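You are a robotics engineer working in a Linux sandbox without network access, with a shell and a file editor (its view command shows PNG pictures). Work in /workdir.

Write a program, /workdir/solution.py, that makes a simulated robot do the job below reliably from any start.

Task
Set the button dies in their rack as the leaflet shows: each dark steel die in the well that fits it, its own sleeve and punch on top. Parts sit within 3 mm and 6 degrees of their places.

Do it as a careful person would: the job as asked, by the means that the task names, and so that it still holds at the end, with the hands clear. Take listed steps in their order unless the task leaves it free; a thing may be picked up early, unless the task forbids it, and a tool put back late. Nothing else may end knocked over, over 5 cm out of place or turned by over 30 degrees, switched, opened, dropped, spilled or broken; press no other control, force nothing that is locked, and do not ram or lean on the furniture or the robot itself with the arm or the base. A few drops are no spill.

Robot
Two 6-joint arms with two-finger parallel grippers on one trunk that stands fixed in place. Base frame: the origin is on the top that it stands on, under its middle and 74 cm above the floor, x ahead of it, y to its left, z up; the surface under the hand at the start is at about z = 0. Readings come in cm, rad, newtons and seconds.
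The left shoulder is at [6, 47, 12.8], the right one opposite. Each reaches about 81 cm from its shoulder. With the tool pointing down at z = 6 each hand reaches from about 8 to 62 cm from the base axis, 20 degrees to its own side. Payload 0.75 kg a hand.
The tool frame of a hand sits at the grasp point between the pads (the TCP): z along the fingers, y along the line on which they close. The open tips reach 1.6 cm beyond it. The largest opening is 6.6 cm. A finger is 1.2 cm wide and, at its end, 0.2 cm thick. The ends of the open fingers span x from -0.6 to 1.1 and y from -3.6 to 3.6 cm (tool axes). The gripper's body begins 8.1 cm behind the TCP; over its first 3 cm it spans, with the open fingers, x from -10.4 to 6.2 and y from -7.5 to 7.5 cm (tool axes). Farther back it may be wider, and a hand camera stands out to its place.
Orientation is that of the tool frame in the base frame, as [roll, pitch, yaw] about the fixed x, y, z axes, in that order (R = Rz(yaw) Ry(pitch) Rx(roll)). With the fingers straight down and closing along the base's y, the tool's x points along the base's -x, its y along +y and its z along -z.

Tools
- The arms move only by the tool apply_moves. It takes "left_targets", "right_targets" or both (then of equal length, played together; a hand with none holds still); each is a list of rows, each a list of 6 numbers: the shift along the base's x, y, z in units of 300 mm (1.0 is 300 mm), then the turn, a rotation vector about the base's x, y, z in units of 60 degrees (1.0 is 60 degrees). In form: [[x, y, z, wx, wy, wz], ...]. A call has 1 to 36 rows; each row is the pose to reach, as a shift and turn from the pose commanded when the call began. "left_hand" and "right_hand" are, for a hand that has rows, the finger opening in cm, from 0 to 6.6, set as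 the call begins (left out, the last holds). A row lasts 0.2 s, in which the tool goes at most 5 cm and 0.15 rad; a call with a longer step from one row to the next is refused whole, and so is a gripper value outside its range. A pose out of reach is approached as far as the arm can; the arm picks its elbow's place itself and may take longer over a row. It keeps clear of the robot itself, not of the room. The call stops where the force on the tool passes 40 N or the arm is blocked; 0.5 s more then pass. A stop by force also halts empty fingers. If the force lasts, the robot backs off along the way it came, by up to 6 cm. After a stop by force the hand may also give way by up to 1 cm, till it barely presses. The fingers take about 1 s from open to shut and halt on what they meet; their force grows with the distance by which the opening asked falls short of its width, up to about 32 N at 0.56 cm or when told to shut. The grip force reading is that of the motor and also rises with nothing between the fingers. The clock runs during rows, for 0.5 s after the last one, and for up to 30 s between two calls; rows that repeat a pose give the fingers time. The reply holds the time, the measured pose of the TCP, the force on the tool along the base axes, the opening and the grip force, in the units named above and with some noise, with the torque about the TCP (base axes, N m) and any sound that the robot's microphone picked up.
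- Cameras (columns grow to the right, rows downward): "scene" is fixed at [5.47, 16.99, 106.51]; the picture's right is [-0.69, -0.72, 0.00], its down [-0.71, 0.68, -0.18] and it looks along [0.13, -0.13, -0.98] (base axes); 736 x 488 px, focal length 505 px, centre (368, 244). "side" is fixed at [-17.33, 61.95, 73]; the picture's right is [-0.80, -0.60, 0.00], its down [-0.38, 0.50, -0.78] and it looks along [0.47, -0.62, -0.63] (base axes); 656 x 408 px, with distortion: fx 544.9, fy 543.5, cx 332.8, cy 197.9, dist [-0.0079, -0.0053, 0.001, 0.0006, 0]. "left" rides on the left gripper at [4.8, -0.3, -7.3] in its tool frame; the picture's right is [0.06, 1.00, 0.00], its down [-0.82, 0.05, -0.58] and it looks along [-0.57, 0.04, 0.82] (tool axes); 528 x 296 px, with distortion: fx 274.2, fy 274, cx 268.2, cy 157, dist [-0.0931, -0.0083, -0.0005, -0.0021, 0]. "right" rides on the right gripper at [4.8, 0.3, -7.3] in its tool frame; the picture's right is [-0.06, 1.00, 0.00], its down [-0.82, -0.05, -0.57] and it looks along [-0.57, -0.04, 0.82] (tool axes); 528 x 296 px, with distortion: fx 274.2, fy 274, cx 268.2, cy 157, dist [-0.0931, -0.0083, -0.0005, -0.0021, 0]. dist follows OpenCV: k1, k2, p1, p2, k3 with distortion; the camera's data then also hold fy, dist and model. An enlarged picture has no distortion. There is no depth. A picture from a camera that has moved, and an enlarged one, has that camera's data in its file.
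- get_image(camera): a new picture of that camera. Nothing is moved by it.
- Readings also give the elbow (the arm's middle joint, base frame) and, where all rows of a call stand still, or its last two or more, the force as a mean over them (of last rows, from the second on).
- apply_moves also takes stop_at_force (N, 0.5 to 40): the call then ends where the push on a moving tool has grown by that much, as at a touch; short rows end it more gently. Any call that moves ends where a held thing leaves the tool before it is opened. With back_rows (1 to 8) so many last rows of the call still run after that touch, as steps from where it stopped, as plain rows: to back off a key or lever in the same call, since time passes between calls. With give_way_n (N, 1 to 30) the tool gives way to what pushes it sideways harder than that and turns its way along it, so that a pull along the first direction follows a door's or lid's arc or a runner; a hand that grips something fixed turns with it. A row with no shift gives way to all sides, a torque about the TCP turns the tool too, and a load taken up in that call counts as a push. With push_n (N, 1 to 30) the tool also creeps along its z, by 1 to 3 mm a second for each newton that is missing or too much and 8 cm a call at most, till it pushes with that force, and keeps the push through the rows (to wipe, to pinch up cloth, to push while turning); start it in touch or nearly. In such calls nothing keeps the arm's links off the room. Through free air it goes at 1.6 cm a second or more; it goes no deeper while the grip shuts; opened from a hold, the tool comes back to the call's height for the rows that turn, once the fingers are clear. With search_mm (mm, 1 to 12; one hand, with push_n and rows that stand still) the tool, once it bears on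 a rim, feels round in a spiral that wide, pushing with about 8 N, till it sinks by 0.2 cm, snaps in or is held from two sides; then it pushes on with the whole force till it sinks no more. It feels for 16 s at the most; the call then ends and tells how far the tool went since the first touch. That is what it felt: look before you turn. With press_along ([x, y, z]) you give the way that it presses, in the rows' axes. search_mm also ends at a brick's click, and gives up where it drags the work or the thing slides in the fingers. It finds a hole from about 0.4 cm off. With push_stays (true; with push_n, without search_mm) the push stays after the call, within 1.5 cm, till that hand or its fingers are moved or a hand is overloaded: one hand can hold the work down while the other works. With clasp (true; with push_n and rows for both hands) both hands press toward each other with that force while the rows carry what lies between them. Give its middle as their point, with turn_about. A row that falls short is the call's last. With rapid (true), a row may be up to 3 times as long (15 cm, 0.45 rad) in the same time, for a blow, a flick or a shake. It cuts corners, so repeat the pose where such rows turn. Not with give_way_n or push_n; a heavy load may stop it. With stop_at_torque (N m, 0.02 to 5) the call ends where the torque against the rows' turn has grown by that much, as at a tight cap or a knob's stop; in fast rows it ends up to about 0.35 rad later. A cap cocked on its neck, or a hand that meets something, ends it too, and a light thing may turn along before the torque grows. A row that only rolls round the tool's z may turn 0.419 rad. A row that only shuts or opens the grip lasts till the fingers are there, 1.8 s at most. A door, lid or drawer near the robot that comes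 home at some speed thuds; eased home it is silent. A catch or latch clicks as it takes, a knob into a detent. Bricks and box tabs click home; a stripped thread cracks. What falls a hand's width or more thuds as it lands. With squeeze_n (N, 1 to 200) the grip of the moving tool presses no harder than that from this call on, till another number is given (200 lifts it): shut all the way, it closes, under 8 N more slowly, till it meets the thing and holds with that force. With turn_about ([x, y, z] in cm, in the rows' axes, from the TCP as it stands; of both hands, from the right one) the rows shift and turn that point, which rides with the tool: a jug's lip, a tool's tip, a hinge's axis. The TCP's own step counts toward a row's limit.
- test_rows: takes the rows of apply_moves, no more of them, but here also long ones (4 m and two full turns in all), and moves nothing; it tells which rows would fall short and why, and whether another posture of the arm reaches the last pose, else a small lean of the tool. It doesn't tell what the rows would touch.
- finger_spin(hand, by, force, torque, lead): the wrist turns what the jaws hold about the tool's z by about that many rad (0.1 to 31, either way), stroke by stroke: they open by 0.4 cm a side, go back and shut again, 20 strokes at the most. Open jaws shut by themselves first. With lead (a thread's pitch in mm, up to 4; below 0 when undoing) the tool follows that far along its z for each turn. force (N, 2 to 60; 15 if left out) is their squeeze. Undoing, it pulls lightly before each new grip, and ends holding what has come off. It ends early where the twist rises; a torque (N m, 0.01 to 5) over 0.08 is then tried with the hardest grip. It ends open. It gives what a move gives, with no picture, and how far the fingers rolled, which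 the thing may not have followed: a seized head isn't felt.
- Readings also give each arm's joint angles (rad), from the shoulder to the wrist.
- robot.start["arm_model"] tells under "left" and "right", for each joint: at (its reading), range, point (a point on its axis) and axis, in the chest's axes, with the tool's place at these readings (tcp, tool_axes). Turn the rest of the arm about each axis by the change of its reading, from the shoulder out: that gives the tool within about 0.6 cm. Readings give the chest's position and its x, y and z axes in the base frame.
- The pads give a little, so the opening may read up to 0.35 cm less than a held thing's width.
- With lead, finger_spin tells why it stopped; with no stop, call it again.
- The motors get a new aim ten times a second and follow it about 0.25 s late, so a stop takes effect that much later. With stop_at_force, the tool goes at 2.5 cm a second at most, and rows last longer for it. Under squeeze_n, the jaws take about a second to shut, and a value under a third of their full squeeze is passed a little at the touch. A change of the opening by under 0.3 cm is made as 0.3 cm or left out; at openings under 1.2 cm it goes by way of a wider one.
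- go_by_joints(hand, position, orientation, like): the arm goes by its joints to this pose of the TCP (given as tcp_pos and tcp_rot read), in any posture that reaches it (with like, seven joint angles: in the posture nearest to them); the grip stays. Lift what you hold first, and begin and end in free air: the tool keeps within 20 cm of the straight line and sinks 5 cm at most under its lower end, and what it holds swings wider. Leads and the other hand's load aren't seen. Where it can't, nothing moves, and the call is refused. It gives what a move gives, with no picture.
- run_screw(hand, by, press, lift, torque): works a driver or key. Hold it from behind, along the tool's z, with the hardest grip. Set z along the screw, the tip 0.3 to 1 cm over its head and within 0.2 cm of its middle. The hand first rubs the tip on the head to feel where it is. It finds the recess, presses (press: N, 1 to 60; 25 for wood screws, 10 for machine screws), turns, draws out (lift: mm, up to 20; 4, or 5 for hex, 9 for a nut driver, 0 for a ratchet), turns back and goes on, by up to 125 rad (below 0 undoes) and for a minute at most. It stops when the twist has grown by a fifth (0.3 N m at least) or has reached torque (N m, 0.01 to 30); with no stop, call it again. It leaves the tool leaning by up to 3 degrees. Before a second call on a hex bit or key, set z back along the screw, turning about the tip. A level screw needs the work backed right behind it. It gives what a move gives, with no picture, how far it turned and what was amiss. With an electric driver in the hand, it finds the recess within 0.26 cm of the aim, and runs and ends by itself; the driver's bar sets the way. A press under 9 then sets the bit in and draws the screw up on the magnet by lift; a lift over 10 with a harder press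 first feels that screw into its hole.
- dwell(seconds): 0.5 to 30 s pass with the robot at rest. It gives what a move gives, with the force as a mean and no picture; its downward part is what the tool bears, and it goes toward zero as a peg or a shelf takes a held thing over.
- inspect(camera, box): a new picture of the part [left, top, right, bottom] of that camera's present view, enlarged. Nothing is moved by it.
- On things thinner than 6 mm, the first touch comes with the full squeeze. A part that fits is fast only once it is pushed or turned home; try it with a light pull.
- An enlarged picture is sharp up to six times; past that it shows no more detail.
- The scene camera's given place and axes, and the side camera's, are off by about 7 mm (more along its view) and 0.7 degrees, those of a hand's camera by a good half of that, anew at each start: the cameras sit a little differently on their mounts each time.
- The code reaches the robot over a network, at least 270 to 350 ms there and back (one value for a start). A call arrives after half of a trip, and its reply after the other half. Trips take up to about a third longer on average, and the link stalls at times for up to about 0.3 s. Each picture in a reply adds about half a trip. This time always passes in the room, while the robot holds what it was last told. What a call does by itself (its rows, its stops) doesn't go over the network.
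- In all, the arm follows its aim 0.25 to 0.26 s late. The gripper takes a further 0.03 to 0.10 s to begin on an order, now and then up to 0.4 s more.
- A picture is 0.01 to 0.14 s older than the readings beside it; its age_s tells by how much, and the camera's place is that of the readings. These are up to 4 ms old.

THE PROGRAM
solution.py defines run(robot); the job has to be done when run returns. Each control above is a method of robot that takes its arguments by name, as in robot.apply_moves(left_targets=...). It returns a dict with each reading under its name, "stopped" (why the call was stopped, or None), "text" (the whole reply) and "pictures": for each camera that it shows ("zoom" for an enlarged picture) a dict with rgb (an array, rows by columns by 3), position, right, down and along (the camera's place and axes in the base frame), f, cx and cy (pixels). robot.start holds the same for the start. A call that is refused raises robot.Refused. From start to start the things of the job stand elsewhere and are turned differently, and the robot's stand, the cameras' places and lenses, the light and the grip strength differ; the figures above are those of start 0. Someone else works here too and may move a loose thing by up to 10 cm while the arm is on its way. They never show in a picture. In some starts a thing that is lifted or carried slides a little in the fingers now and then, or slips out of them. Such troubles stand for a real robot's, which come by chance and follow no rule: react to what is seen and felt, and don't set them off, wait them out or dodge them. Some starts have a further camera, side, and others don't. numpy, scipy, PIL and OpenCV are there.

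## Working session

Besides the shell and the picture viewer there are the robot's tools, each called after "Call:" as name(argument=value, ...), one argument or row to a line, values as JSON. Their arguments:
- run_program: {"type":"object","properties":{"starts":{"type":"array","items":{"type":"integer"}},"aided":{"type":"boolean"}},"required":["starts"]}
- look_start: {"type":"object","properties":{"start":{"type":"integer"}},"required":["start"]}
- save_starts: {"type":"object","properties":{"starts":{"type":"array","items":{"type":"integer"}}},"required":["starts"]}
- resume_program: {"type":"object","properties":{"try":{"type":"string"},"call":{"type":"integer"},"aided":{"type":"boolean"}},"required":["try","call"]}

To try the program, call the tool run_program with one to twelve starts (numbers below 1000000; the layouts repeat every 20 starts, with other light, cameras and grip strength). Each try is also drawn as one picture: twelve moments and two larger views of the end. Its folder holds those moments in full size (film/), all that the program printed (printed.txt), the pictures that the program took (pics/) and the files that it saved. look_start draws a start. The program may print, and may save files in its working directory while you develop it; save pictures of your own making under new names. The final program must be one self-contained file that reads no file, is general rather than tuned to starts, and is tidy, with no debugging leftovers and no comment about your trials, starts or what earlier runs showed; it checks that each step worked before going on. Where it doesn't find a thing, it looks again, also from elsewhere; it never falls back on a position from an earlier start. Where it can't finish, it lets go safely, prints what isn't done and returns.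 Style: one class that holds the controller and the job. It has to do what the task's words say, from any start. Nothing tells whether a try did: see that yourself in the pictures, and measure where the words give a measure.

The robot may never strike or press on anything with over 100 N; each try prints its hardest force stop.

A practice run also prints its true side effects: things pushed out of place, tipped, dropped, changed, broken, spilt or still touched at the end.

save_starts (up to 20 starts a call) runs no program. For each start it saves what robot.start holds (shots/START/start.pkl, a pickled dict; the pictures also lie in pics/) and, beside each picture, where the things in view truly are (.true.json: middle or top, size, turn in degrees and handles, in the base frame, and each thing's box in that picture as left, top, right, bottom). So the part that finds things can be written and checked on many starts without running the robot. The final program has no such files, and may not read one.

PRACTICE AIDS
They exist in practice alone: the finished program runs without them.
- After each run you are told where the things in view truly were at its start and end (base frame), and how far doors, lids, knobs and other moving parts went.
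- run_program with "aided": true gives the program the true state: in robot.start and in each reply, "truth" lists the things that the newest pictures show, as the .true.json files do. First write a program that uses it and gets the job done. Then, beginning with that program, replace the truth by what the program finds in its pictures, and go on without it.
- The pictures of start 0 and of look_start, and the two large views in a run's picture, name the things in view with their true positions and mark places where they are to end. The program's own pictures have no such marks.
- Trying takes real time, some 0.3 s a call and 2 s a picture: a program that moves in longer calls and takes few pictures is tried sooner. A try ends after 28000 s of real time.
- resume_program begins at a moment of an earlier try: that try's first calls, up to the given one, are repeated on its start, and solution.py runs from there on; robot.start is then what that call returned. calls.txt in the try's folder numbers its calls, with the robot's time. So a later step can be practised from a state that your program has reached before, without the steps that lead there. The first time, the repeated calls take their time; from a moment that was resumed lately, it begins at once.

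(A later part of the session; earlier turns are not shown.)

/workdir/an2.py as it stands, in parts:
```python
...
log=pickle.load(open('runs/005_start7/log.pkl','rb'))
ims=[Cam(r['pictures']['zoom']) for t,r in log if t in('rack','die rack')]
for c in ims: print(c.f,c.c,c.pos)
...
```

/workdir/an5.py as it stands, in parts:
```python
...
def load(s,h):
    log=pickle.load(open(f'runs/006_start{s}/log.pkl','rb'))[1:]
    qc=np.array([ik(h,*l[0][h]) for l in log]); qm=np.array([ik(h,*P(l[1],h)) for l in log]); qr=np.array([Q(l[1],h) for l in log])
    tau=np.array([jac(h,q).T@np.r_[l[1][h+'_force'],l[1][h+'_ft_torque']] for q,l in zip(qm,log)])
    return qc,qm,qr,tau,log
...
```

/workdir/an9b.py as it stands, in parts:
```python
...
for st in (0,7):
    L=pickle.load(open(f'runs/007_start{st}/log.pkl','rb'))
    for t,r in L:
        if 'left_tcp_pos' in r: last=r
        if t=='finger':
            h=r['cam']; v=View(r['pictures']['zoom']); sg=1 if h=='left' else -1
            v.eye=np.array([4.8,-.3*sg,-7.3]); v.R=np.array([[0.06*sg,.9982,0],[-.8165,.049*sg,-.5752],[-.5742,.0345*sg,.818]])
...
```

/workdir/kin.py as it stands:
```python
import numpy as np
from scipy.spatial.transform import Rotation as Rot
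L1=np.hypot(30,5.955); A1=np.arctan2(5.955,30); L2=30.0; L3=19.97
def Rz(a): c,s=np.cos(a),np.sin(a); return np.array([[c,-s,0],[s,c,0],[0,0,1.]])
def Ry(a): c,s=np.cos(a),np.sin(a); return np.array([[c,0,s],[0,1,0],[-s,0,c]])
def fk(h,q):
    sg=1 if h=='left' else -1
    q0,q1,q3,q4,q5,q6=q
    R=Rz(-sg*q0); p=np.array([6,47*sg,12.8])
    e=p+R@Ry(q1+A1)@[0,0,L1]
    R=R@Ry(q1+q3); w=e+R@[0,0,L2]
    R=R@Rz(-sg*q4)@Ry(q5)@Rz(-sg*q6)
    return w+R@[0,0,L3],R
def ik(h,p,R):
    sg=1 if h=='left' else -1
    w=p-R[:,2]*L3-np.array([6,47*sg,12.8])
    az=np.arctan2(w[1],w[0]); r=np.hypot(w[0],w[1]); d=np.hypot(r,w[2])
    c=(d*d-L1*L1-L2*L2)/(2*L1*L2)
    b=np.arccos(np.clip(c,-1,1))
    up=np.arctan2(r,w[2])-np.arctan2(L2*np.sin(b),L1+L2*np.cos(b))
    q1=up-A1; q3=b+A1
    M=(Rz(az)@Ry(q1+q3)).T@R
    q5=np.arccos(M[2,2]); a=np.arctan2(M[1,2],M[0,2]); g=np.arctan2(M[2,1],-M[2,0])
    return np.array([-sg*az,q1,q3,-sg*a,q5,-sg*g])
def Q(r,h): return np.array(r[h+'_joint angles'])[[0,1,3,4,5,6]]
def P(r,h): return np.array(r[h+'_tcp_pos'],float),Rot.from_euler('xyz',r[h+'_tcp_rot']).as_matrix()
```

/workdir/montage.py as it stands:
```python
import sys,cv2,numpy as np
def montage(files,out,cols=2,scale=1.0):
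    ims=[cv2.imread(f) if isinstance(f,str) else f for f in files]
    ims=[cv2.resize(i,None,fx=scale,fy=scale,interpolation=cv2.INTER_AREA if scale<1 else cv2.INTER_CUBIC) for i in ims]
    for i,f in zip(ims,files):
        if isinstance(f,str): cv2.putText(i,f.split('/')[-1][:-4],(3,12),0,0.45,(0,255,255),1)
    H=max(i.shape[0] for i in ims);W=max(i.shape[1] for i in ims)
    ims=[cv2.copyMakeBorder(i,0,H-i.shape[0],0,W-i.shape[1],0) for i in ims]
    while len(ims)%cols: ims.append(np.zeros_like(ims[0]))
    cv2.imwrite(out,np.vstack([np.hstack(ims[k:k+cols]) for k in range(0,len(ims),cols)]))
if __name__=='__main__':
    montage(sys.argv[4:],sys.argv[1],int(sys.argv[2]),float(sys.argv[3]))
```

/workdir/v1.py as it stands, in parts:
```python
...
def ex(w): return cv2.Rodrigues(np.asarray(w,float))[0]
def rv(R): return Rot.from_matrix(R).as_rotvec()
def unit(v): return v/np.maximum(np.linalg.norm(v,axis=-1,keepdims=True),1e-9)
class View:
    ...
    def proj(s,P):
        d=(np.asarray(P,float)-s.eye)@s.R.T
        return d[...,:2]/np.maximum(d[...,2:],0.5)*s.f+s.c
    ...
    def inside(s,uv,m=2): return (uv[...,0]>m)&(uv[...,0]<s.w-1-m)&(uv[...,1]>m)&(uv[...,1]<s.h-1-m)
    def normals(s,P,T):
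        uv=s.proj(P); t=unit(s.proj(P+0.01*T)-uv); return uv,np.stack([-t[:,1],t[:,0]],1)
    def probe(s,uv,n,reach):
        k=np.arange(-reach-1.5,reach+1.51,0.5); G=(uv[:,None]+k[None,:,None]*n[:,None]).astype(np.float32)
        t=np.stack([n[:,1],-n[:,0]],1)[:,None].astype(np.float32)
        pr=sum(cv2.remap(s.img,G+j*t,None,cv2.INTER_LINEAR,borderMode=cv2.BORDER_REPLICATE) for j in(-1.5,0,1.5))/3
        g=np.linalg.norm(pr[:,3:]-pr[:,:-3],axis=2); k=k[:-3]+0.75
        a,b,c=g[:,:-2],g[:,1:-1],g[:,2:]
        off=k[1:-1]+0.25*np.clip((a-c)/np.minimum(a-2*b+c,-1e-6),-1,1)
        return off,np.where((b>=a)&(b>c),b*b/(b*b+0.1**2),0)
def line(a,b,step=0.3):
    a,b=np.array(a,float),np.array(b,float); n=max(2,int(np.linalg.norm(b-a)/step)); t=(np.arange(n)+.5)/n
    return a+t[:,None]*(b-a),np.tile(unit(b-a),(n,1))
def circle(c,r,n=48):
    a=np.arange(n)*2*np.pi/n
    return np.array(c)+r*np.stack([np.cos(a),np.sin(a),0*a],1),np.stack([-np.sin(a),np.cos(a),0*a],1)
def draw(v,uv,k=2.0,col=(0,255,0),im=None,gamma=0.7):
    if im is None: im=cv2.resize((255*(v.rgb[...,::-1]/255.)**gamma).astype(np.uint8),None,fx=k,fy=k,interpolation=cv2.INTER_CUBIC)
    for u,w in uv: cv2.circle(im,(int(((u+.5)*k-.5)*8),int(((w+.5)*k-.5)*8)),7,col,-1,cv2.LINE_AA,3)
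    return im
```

View /workdir/view/a.png

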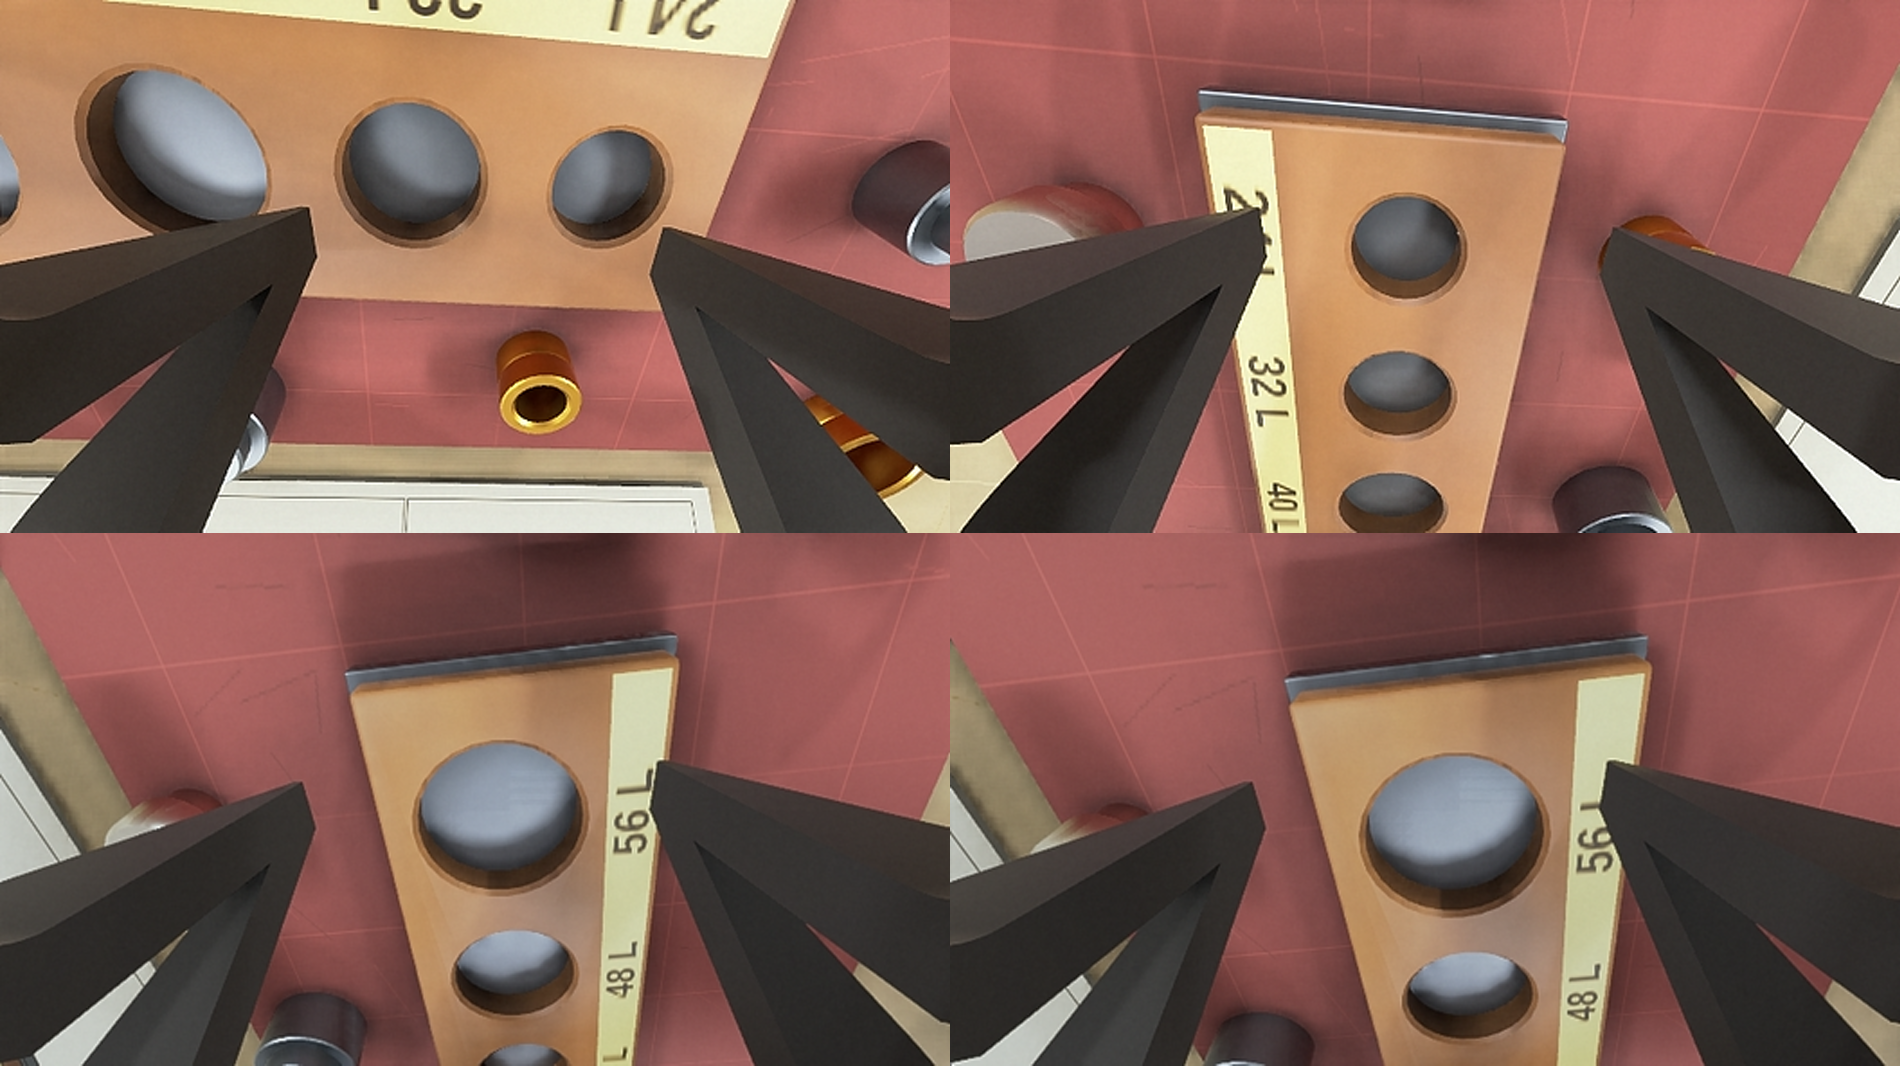

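```bash
cd /workdir; cat >> v1.py <<'E'
D=np.array([2.6,3.1,3.6,4.1,4.6])
def edge_maps(v,blur):
    img=cv2.GaussianBlur(v.img,(0,0),0.7); gx=cv2.Sobel(img,-1,1,0)/4; gy=cv2.Sobel(img,-1,0,1)/4; out=[]
    for a in np.arange(8)*np.pi/8:
        g=((gx*np.float32(np.cos(a))+gy*np.float32(np.sin(a)))**2).sum(2); o=((gy*np.float32(np.cos(a))-gx*np.float32(np.sin(a)))**2).sum(2)
        g=np.maximum(g-2*o,0); g=g/(g+0.08**2)
        out.append(cv2.GaussianBlur(cv2.dilate(g,np.ones((3,3))),(0,0),blur))
    return np.array(out)
def shifts(v,uv,n,reach,blur=2.0,count=3):
    M=np.pad(edge_maps(v,blur),((0,0),(reach,reach),(reach,reach))); S=np.zeros((2*reach+1,)*2,np.float32)
    k=np.round(np.arctan2(n[:,1],n[:,0])/(np.pi/8)).astype(int)%8; ok=v.inside(uv)
    for j,(a,b) in zip(k[ok],np.round(uv[ok]).astype(int)): S+=M[j,b:b+2*reach+1,a:a+2*reach+1]
    pk=np.argwhere(S==cv2.dilate(S,np.ones((9,9)))); pk=pk[np.argsort(-S[pk[:,0],pk[:,1]])[:count]]
    return pk[:,::-1]-reach
def refine(v,edges,R,t,R0,t0,info,sched):
    "edges(R,t)->world points and tangents; the pose is held to (R0,t0) by info"
    for sig in sched:
        P,T=edges(R,t)[:2]
        if len(P)<8: return R,t,0.,info
        uv,n=v.normals(P,T); off,st=v.probe(uv,n,int(np.ceil(3*sig))+1)
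        d=(P-v.eye)@v.R.T; m=n@v.R[:2]-(n*d[:,:2]).sum(1,keepdims=True)/d[:,2:]*v.R[2]; m*=v.f/d[:,2:]
        J=np.hstack([m,np.cross(P-t,m)]); x0=np.r_[t-t0,rv(R@R0.T)]; dx=np.zeros(6)
        for it in range(4):
            W=st*np.exp(-.5*((off-(J@dx)[:,None])/sig)**2); tot=W.sum(1); e=(W*off).sum(1)/(tot+1e-9); w=tot/(tot+0.15)/(sig*sig*6)
            A=J.T@(J*w[:,None])+info; dx=np.linalg.solve(A,J.T@(w*e)-info@x0)
        t=t+dx[:3]; R=ex(dx[3:])@R
    return R,t,W.max(1).mean(),A
def finger_edges(w):
    E=[]
    for s in(-1,1):
        y=w/2; A=[.88,s*(y+.15),1.6];B=[.88,s*y,1.6];C=[-.13,s*y,1.6]
        E+=[line(B,C,.1),line(C,[-1.15,s*(y+.273),-1.4],.12),line(A,[1.28,s*(y+1.03),-.4],.12)]
    return np.vstack([e[0] for e in E]),np.vstack([e[1] for e in E])
def finger_mask(v,p,R,w,grow=3):
    m=np.zeros((v.h,v.w),np.uint8)
    for s in(-1,1):
        y=w/2
        for q in([[.88,y+.15,1.6],[.88,y,1.6],[-.13,y,1.6],[-2.2,y+.55,-4.5],[-3,y+3,-4.5],[1.7,y+2,-2.6],[1.7,y+.4,-2.6]],[[-3.2,y+.6,-7],[-2.2,y+.55,-4.5],[1.2,y+.4,-3],[1.2,y+4.2,-3],[-3,y+5,-7]]):
            uv=v.proj((np.array(q)*[1,s,1])@R.T+p); cv2.fillConvexPoly(m,cv2.convexHull(np.round(uv).astype(np.int32)),1)
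    return cv2.dilate(m,np.ones((2*grow+1,)*2))>0
def seen(v,P,mask=None):
    uv=v.proj(P); ok=v.inside(uv)&((P-v.eye)@v.R[2]>2)
    if mask is not None: ok&=~mask[np.clip(uv[:,1],0,v.h-1).astype(int),np.clip(uv[:,0],0,v.w-1).astype(int)]
    return ok
E
cat > an11.py <<'E'
import pickle,sys,numpy as np,cv2,time
from montage import montage
from kin import P as PO,Q
from v1 import *
from scipy.optimize import least_squares
np.set_printoptions(precision=3,suppress=True,linewidth=200)
MO={(0,'left'):[-0.258,-0.468,0.413],(0,'right'):[0.446,-0.299,0.235],(7,'left'):[0.806,0.042,-0.003],(7,'right'):[0.505,-0.013,-0.269]}
G0=dict(a=.2,b=.04,c=.15,d=1.3,l0=-3.72,l1=-2.32,l2=14.05,w0=4,w1=14.15,wz=.05,s0=4.3,s1=14.5,sz=1.3,wx=.7,y0=11.42,y1=6.77,y2=1.62,y3=-4.03,y4=-10.18,lz=0,b0=4.3)
K=list(G0)
def rack(g):
    g=dict(zip(K,g)); E=[]
    for i,d in enumerate(D):
        y=g['y%d'%i]
        E+=[circle([g['wx'],y,0],d/2+g['a'],36),circle([g['wx'],y,-g['c']],d/2+g['b'],36),circle([g['wx'],y,-g['d']],d/2+g['b'],36)]
    for x0,x1,y,z,ny,nx in((g['l0'],g['l1'],g['l2'],g['lz'],50,4),(-g['w0'],g['w0'],g['w1'],-g['wz'],50,18),(-g['s0'],g['s0'],g['s1'],-g['sz'],50,18),(-g['s0'],g['s0'],g['s1'],-2.2,50,18)):
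        c=np.array([[x0,-y,z],[x0,y,z],[x1,y,z],[x1,-y,z]])
        for k in range(4):
            n=nx if k%2 else ny; t=(np.arange(n)+.5)/n; a,b=c[k],c[(k+1)%4]; E.append((a+t[:,None]*(b-a),np.tile(unit(b-a),(n,1))))
    return np.vstack([e[0] for e in E]),np.vstack([e[1] for e in E]),np.concatenate([np.full(len(e[0]),i) for i,e in enumerate(E)])
def vis(g,P,I,e):
    g=dict(zip(K,g)); ok=np.ones(len(P),bool)
    Y=np.array([g['y%d'%i] for i in range(5)])
    w=np.minimum(I//3,4); inw=I<15
    q=P+(e-P)*((-g['c']-P[:,2])/(e-P)[:,2])[:,None]; ok&=~(inw&(I%3==2)&(np.hypot(q[:,0]-g['wx'],q[:,1]-Y[w])>D[w]/2-0.02))
    q=P+(e-P)*((0-P[:,2])/(e-P)[:,2])[:,None]; ok&=~(inw&(I%3==1)&(np.hypot(q[:,0]-g['wx'],q[:,1]-Y[w])>D[w]/2+g['a']-.06))
    ok&=~((I>=23)&(np.abs(q[:,0])<g['w0']+.1)&(np.abs(q[:,1])<g['w1']+.1))
    q=P+(e-P)*((-g['sz']-P[:,2])/(e-P)[:,2])[:,None]; ok&=~((I>=27)&(np.abs(q[:,0])<g['s0']+.05)&(np.abs(q[:,1])<g['s1']+.05))
    return ok
if __name__=='__main__':
  S=[]; g=np.array([G0[k] for k in K]); RP,RT,RI=rack(g); t00=time.time()
  for st in (0,7):
    L=pickle.load(open(f'runs/007_start{st}/log.pkl','rb')); C=np.array([t for t in L[0][1]['truth'] if t['name']=='die rack'][0]['centre']); C[2]=3.4
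    for t,r in L:
        if 'left_tcp_pos' in r: last=r
        if t=='rack':
            h=r['cam']; v=View(r['pictures']['zoom']); p,R=PO(last,h); sg=1 if h=='left' else -1
            v.eye=p+R@(np.array([4.8+.37,-.3*sg,-7.3])-MO[st,h]); v.R=np.array([[0.06*sg,.9982,0],[-.8165,.049*sg,-.5752],[-.5742,.0345*sg,.818]])@R.T
            v.mask=finger_mask(v,p,R,6.6); S.append(dict(st=st,h=h,v=v,p=p,Rt=R,C=C,q=Q(last,h),r=last))
  def mk(s):
    v=s['v']
    def edges(R,t):
        X=RP@R.T+t; ok=seen(v,X,v.mask)&vis(g,RP,RI,R.T@(v.eye-t)); return X[ok],RT[ok]@R.T,ok
    return edges
  info=np.diag([1,1,1,300,300,300])*.3
  for s in S:
    v=s['v']; e=mk(s); X,T,ok=e(np.eye(3),s['C']); uv,n=v.normals(X,T); best=None
    for sh in shifts(v,uv,n,45,3.0,4):
        t=s['C']+sh@v.R[:2]/v.f*np.median((X-v.eye)@v.R[2]); o=refine(v,e,np.eye(3),t,np.eye(3),s['C'],info,(8,6,5,4,3,2,1.5,1,1))
        if best is None or o[2]>best[2]: best=o
    s['R'],s['t'],s['sc']=best[:3]
  print(time.time()-t00,np.array([s['sc'] for s in S]))
  for it,sig in enumerate((2,2,1.5,1.5,1,1,1,.8,.8,.8)):
    A=np.eye(len(g))*1; A[K.index('y0'),K.index('y0')]=A[K.index('y4'),K.index('y4')]=1; A[K.index('s1'),K.index('s1')]=1e7; B=-A@(g-np.array([G0[k] for k in K]))
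    dP=np.array([(rack(g+.01*e)[0]-RP)/.01 for e in np.eye(len(g))])
    for s in S:
        v=s['v']; e=mk(s); s['R'],s['t'],s['sc'],_=refine(v,e,s['R'],s['t'],np.eye(3),s['C'],info,(sig*1.5,sig))
        X,T,ok=e(s['R'],s['t']); uv,n=v.normals(X,T); off,st_=v.probe(uv,n,6); W=st_*np.exp(-.5*(off/sig)**2); tot=W.sum(1); r=(W*off).sum(1)/(tot+1e-9); w=tot/(tot+.15)
        d=(X-v.eye)@v.R.T; m=(n@v.R[:2]-(n*d[:,:2]).sum(1,keepdims=True)/d[:,2:]*v.R[2])*v.f/d[:,2:]
        J=np.hstack([m,np.cross(X-s['t'],m)]); Jg=((dP[:,ok]@s['R'].T)*m).sum(2).T; s['res']=(RI[ok],r,W.max(1))
        Jg=Jg-J@np.linalg.solve(J.T@(J*w[:,None]),J.T@(Jg*w[:,None])); A+=Jg.T@(Jg*w[:,None]); B+=Jg.T@(w*r)
    g=g+1.5*np.linalg.solve(A,B); RP,RT,RI=rack(g); print(np.mean([s['sc'] for s in S]),{k:round(float(x),2) for k,x in zip(K,g)} if it%3==0 else '')
  I,r,W=[np.concatenate([s['res'][k] for s in S]) for k in range(3)]
  print([(i,int((I==i).sum()),round(float(W[I==i].mean()),2)) for i in range(31) if (I==i).any()]); print(np.array([s['sc'] for s in S]))
  montage([draw(s['v'],s['v'].proj(mk(s)(s['R'],s['t'])[0]),1.2) for s in S[::8]]+[draw(S[0]['v'],np.argwhere(S[0]['v'].mask)[::37,::-1],1.2)],'view/a.png',3,1)
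  pickle.dump([{k:x for k,x in s.items() if k!='v'} for s in S],open('rackfit.pkl','wb'))
E
python3 an11.py
```

```text
11.41730785369873 [0.752 0.742 0.761 0.752 0.743 0.761 0.725 0.737 0.644 0.657 0.675 0.675 0.601 0.655 0.694 0.711 0.735 0.739 0.758 0.741 0.757 0.741 0.739 0.744 0.735 0.735 0.742 0.719 0.727 0.731 0.667 0.674 0.672
 0.711 0.623 0.645 0.652 0.653 0.712 0.715 0.723 0.646 0.743 0.744 0.81  0.817 0.799 0.803 0.797 0.779 0.78  0.78  0.722 0.714 0.704 0.743 0.617 0.683 0.741 0.738 0.758 0.843 0.832 0.758 0.821 0.808
 0.764 0.764 0.772 0.767 0.763 0.746 0.715 0.775 0.688 0.69  0.669 0.71  0.638 0.66  0.667 0.702 0.73  0.767 0.766 0.65  0.761 0.77 ]
0.8248909653205161 {'a': 0.13, 'b': 0.08, 'c': 0.15, 'd': 1.33, 'l0': -3.85, 'l1': -2.41, 'l2': 14.12, 'w0': 4.02, 'w1': 14.26, 'wz': 0.1, 's0': 4.26, 's1': 14.5, 'sz': 1.35, 'wx': 0.61, 'y0': 11.45, 'y1': 6.77, 'y2': 1.59, 'y3': -4.08, 'y4': -10.25, 'lz': 0.12, 'b0': 4.3}
0.8449016786593802 
0.8090051867112571 
0.8552781446666223 {'a': 0.08, 'b': 0.13, 'c': 0.08, 'd': 1.24, 'l0': -3.89, 'l1': -2.43, 'l2': 14.19, 'w0': 4.03, 'w1': 14.35, 'wz': -0.02, 's0': 4.31, 's1': 14.5, 'sz': 1.42, 'wx': 0.59, 'y0': 11.51, 'y1': 6.8, 'y2': 1.6, 'y3': -4.11, 'y4': -10.3, 'lz': 0.26, 'b0': 4.3}
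0.8435006511685479 
0.862151402995944 
0.8631792338667217 {'a': 0.07, 'b': 0.1, 'c': 0.05, 'd': 1.13, 'l0': -3.87, 'l1': -2.43, 'l2': 14.2, 'w0': 4.04, 'w1': 14.37, 'wz': -0.03, 's0': 4.33, 's1': 14.5, 'sz': 1.46, 'wx': 0.6, 'y0': 11.53, 'y1': 6.82, 'y2': 1.61, 'y3': -4.1, 'y4': -10.31, 'lz': 0.27, 'b0': 4.3}
0.8420343074592963 
0.8434863998975168 
0.8437348768670113 {'a': 0.07, 'b': 0.09, 'c': 0.03, 'd': 1.11, 'l0': -3.87, 'l1': -2.42, 'l2': 14.19, 'w0': 4.04, 'w1': 14.37, 'wz': -0.03, 's0': 4.33, 's1': 14.5, 'sz': 1.46, 'wx': 0.6, 'y0': 11.54, 'y1': 6.83, 'y2': 1.61, 'y3': -4.1, 'y4': -10.31, 'lz': 0.26, 'b0': 4.3}
[(0, 1703, 0.92), (1, 14, 0.93), (2, 680, 0.72), (3, 2055, 0.92), (4, 8, 0.97), (5, 879, 0.72), (6, 2257, 0.89), (8, 990, 0.7), (9, 2205, 0.89), (10, 4, 0.93), (11, 1020, 0.72), (12, 1791, 0.89), (13, 14, 0.93), (14, 875, 0.7), (15, 1829, 0.8), (16, 134, 0.7), (17, 2470, 0.91), (18, 143, 0.64), (19, 1758, 0.72), (20, 622, 0.85), (21, 2508, 0.9), (22, 641, 0.87), (23, 337, 0.79), (24, 150, 0.77), (25, 146, 0.83), (26, 144, 0.7), (27, 4, 0.06), (28, 144, 0.74), (29, 4, 0.06), (30, 144, 0.74)]
[0.858 0.848 0.816 0.833 0.82  0.852 0.857 0.866 0.827 0.847 0.831 0.848 0.777 0.807 0.874 0.879 0.811 0.88  0.88  0.815 0.848 0.84  0.852 0.844 0.843 0.864 0.853 0.834 0.868 0.855 0.807 0.802 0.808
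 0.798 0.755 0.745 0.809 0.789 0.83  0.889 0.878 0.765 0.846 0.849 0.888 0.88  0.892 0.884 0.882 0.829 0.872 0.87  0.874 0.839 0.834 0.872 0.784 0.841 0.869 0.857 0.862 0.895 0.901 0.84  0.89  0.885
 0.873 0.881 0.865 0.872 0.871 0.813 0.843 0.873 0.836 0.809 0.806 0.81  0.767 0.772 0.821 0.824 0.846 0.883 0.879 0.81  0.884 0.874]
```

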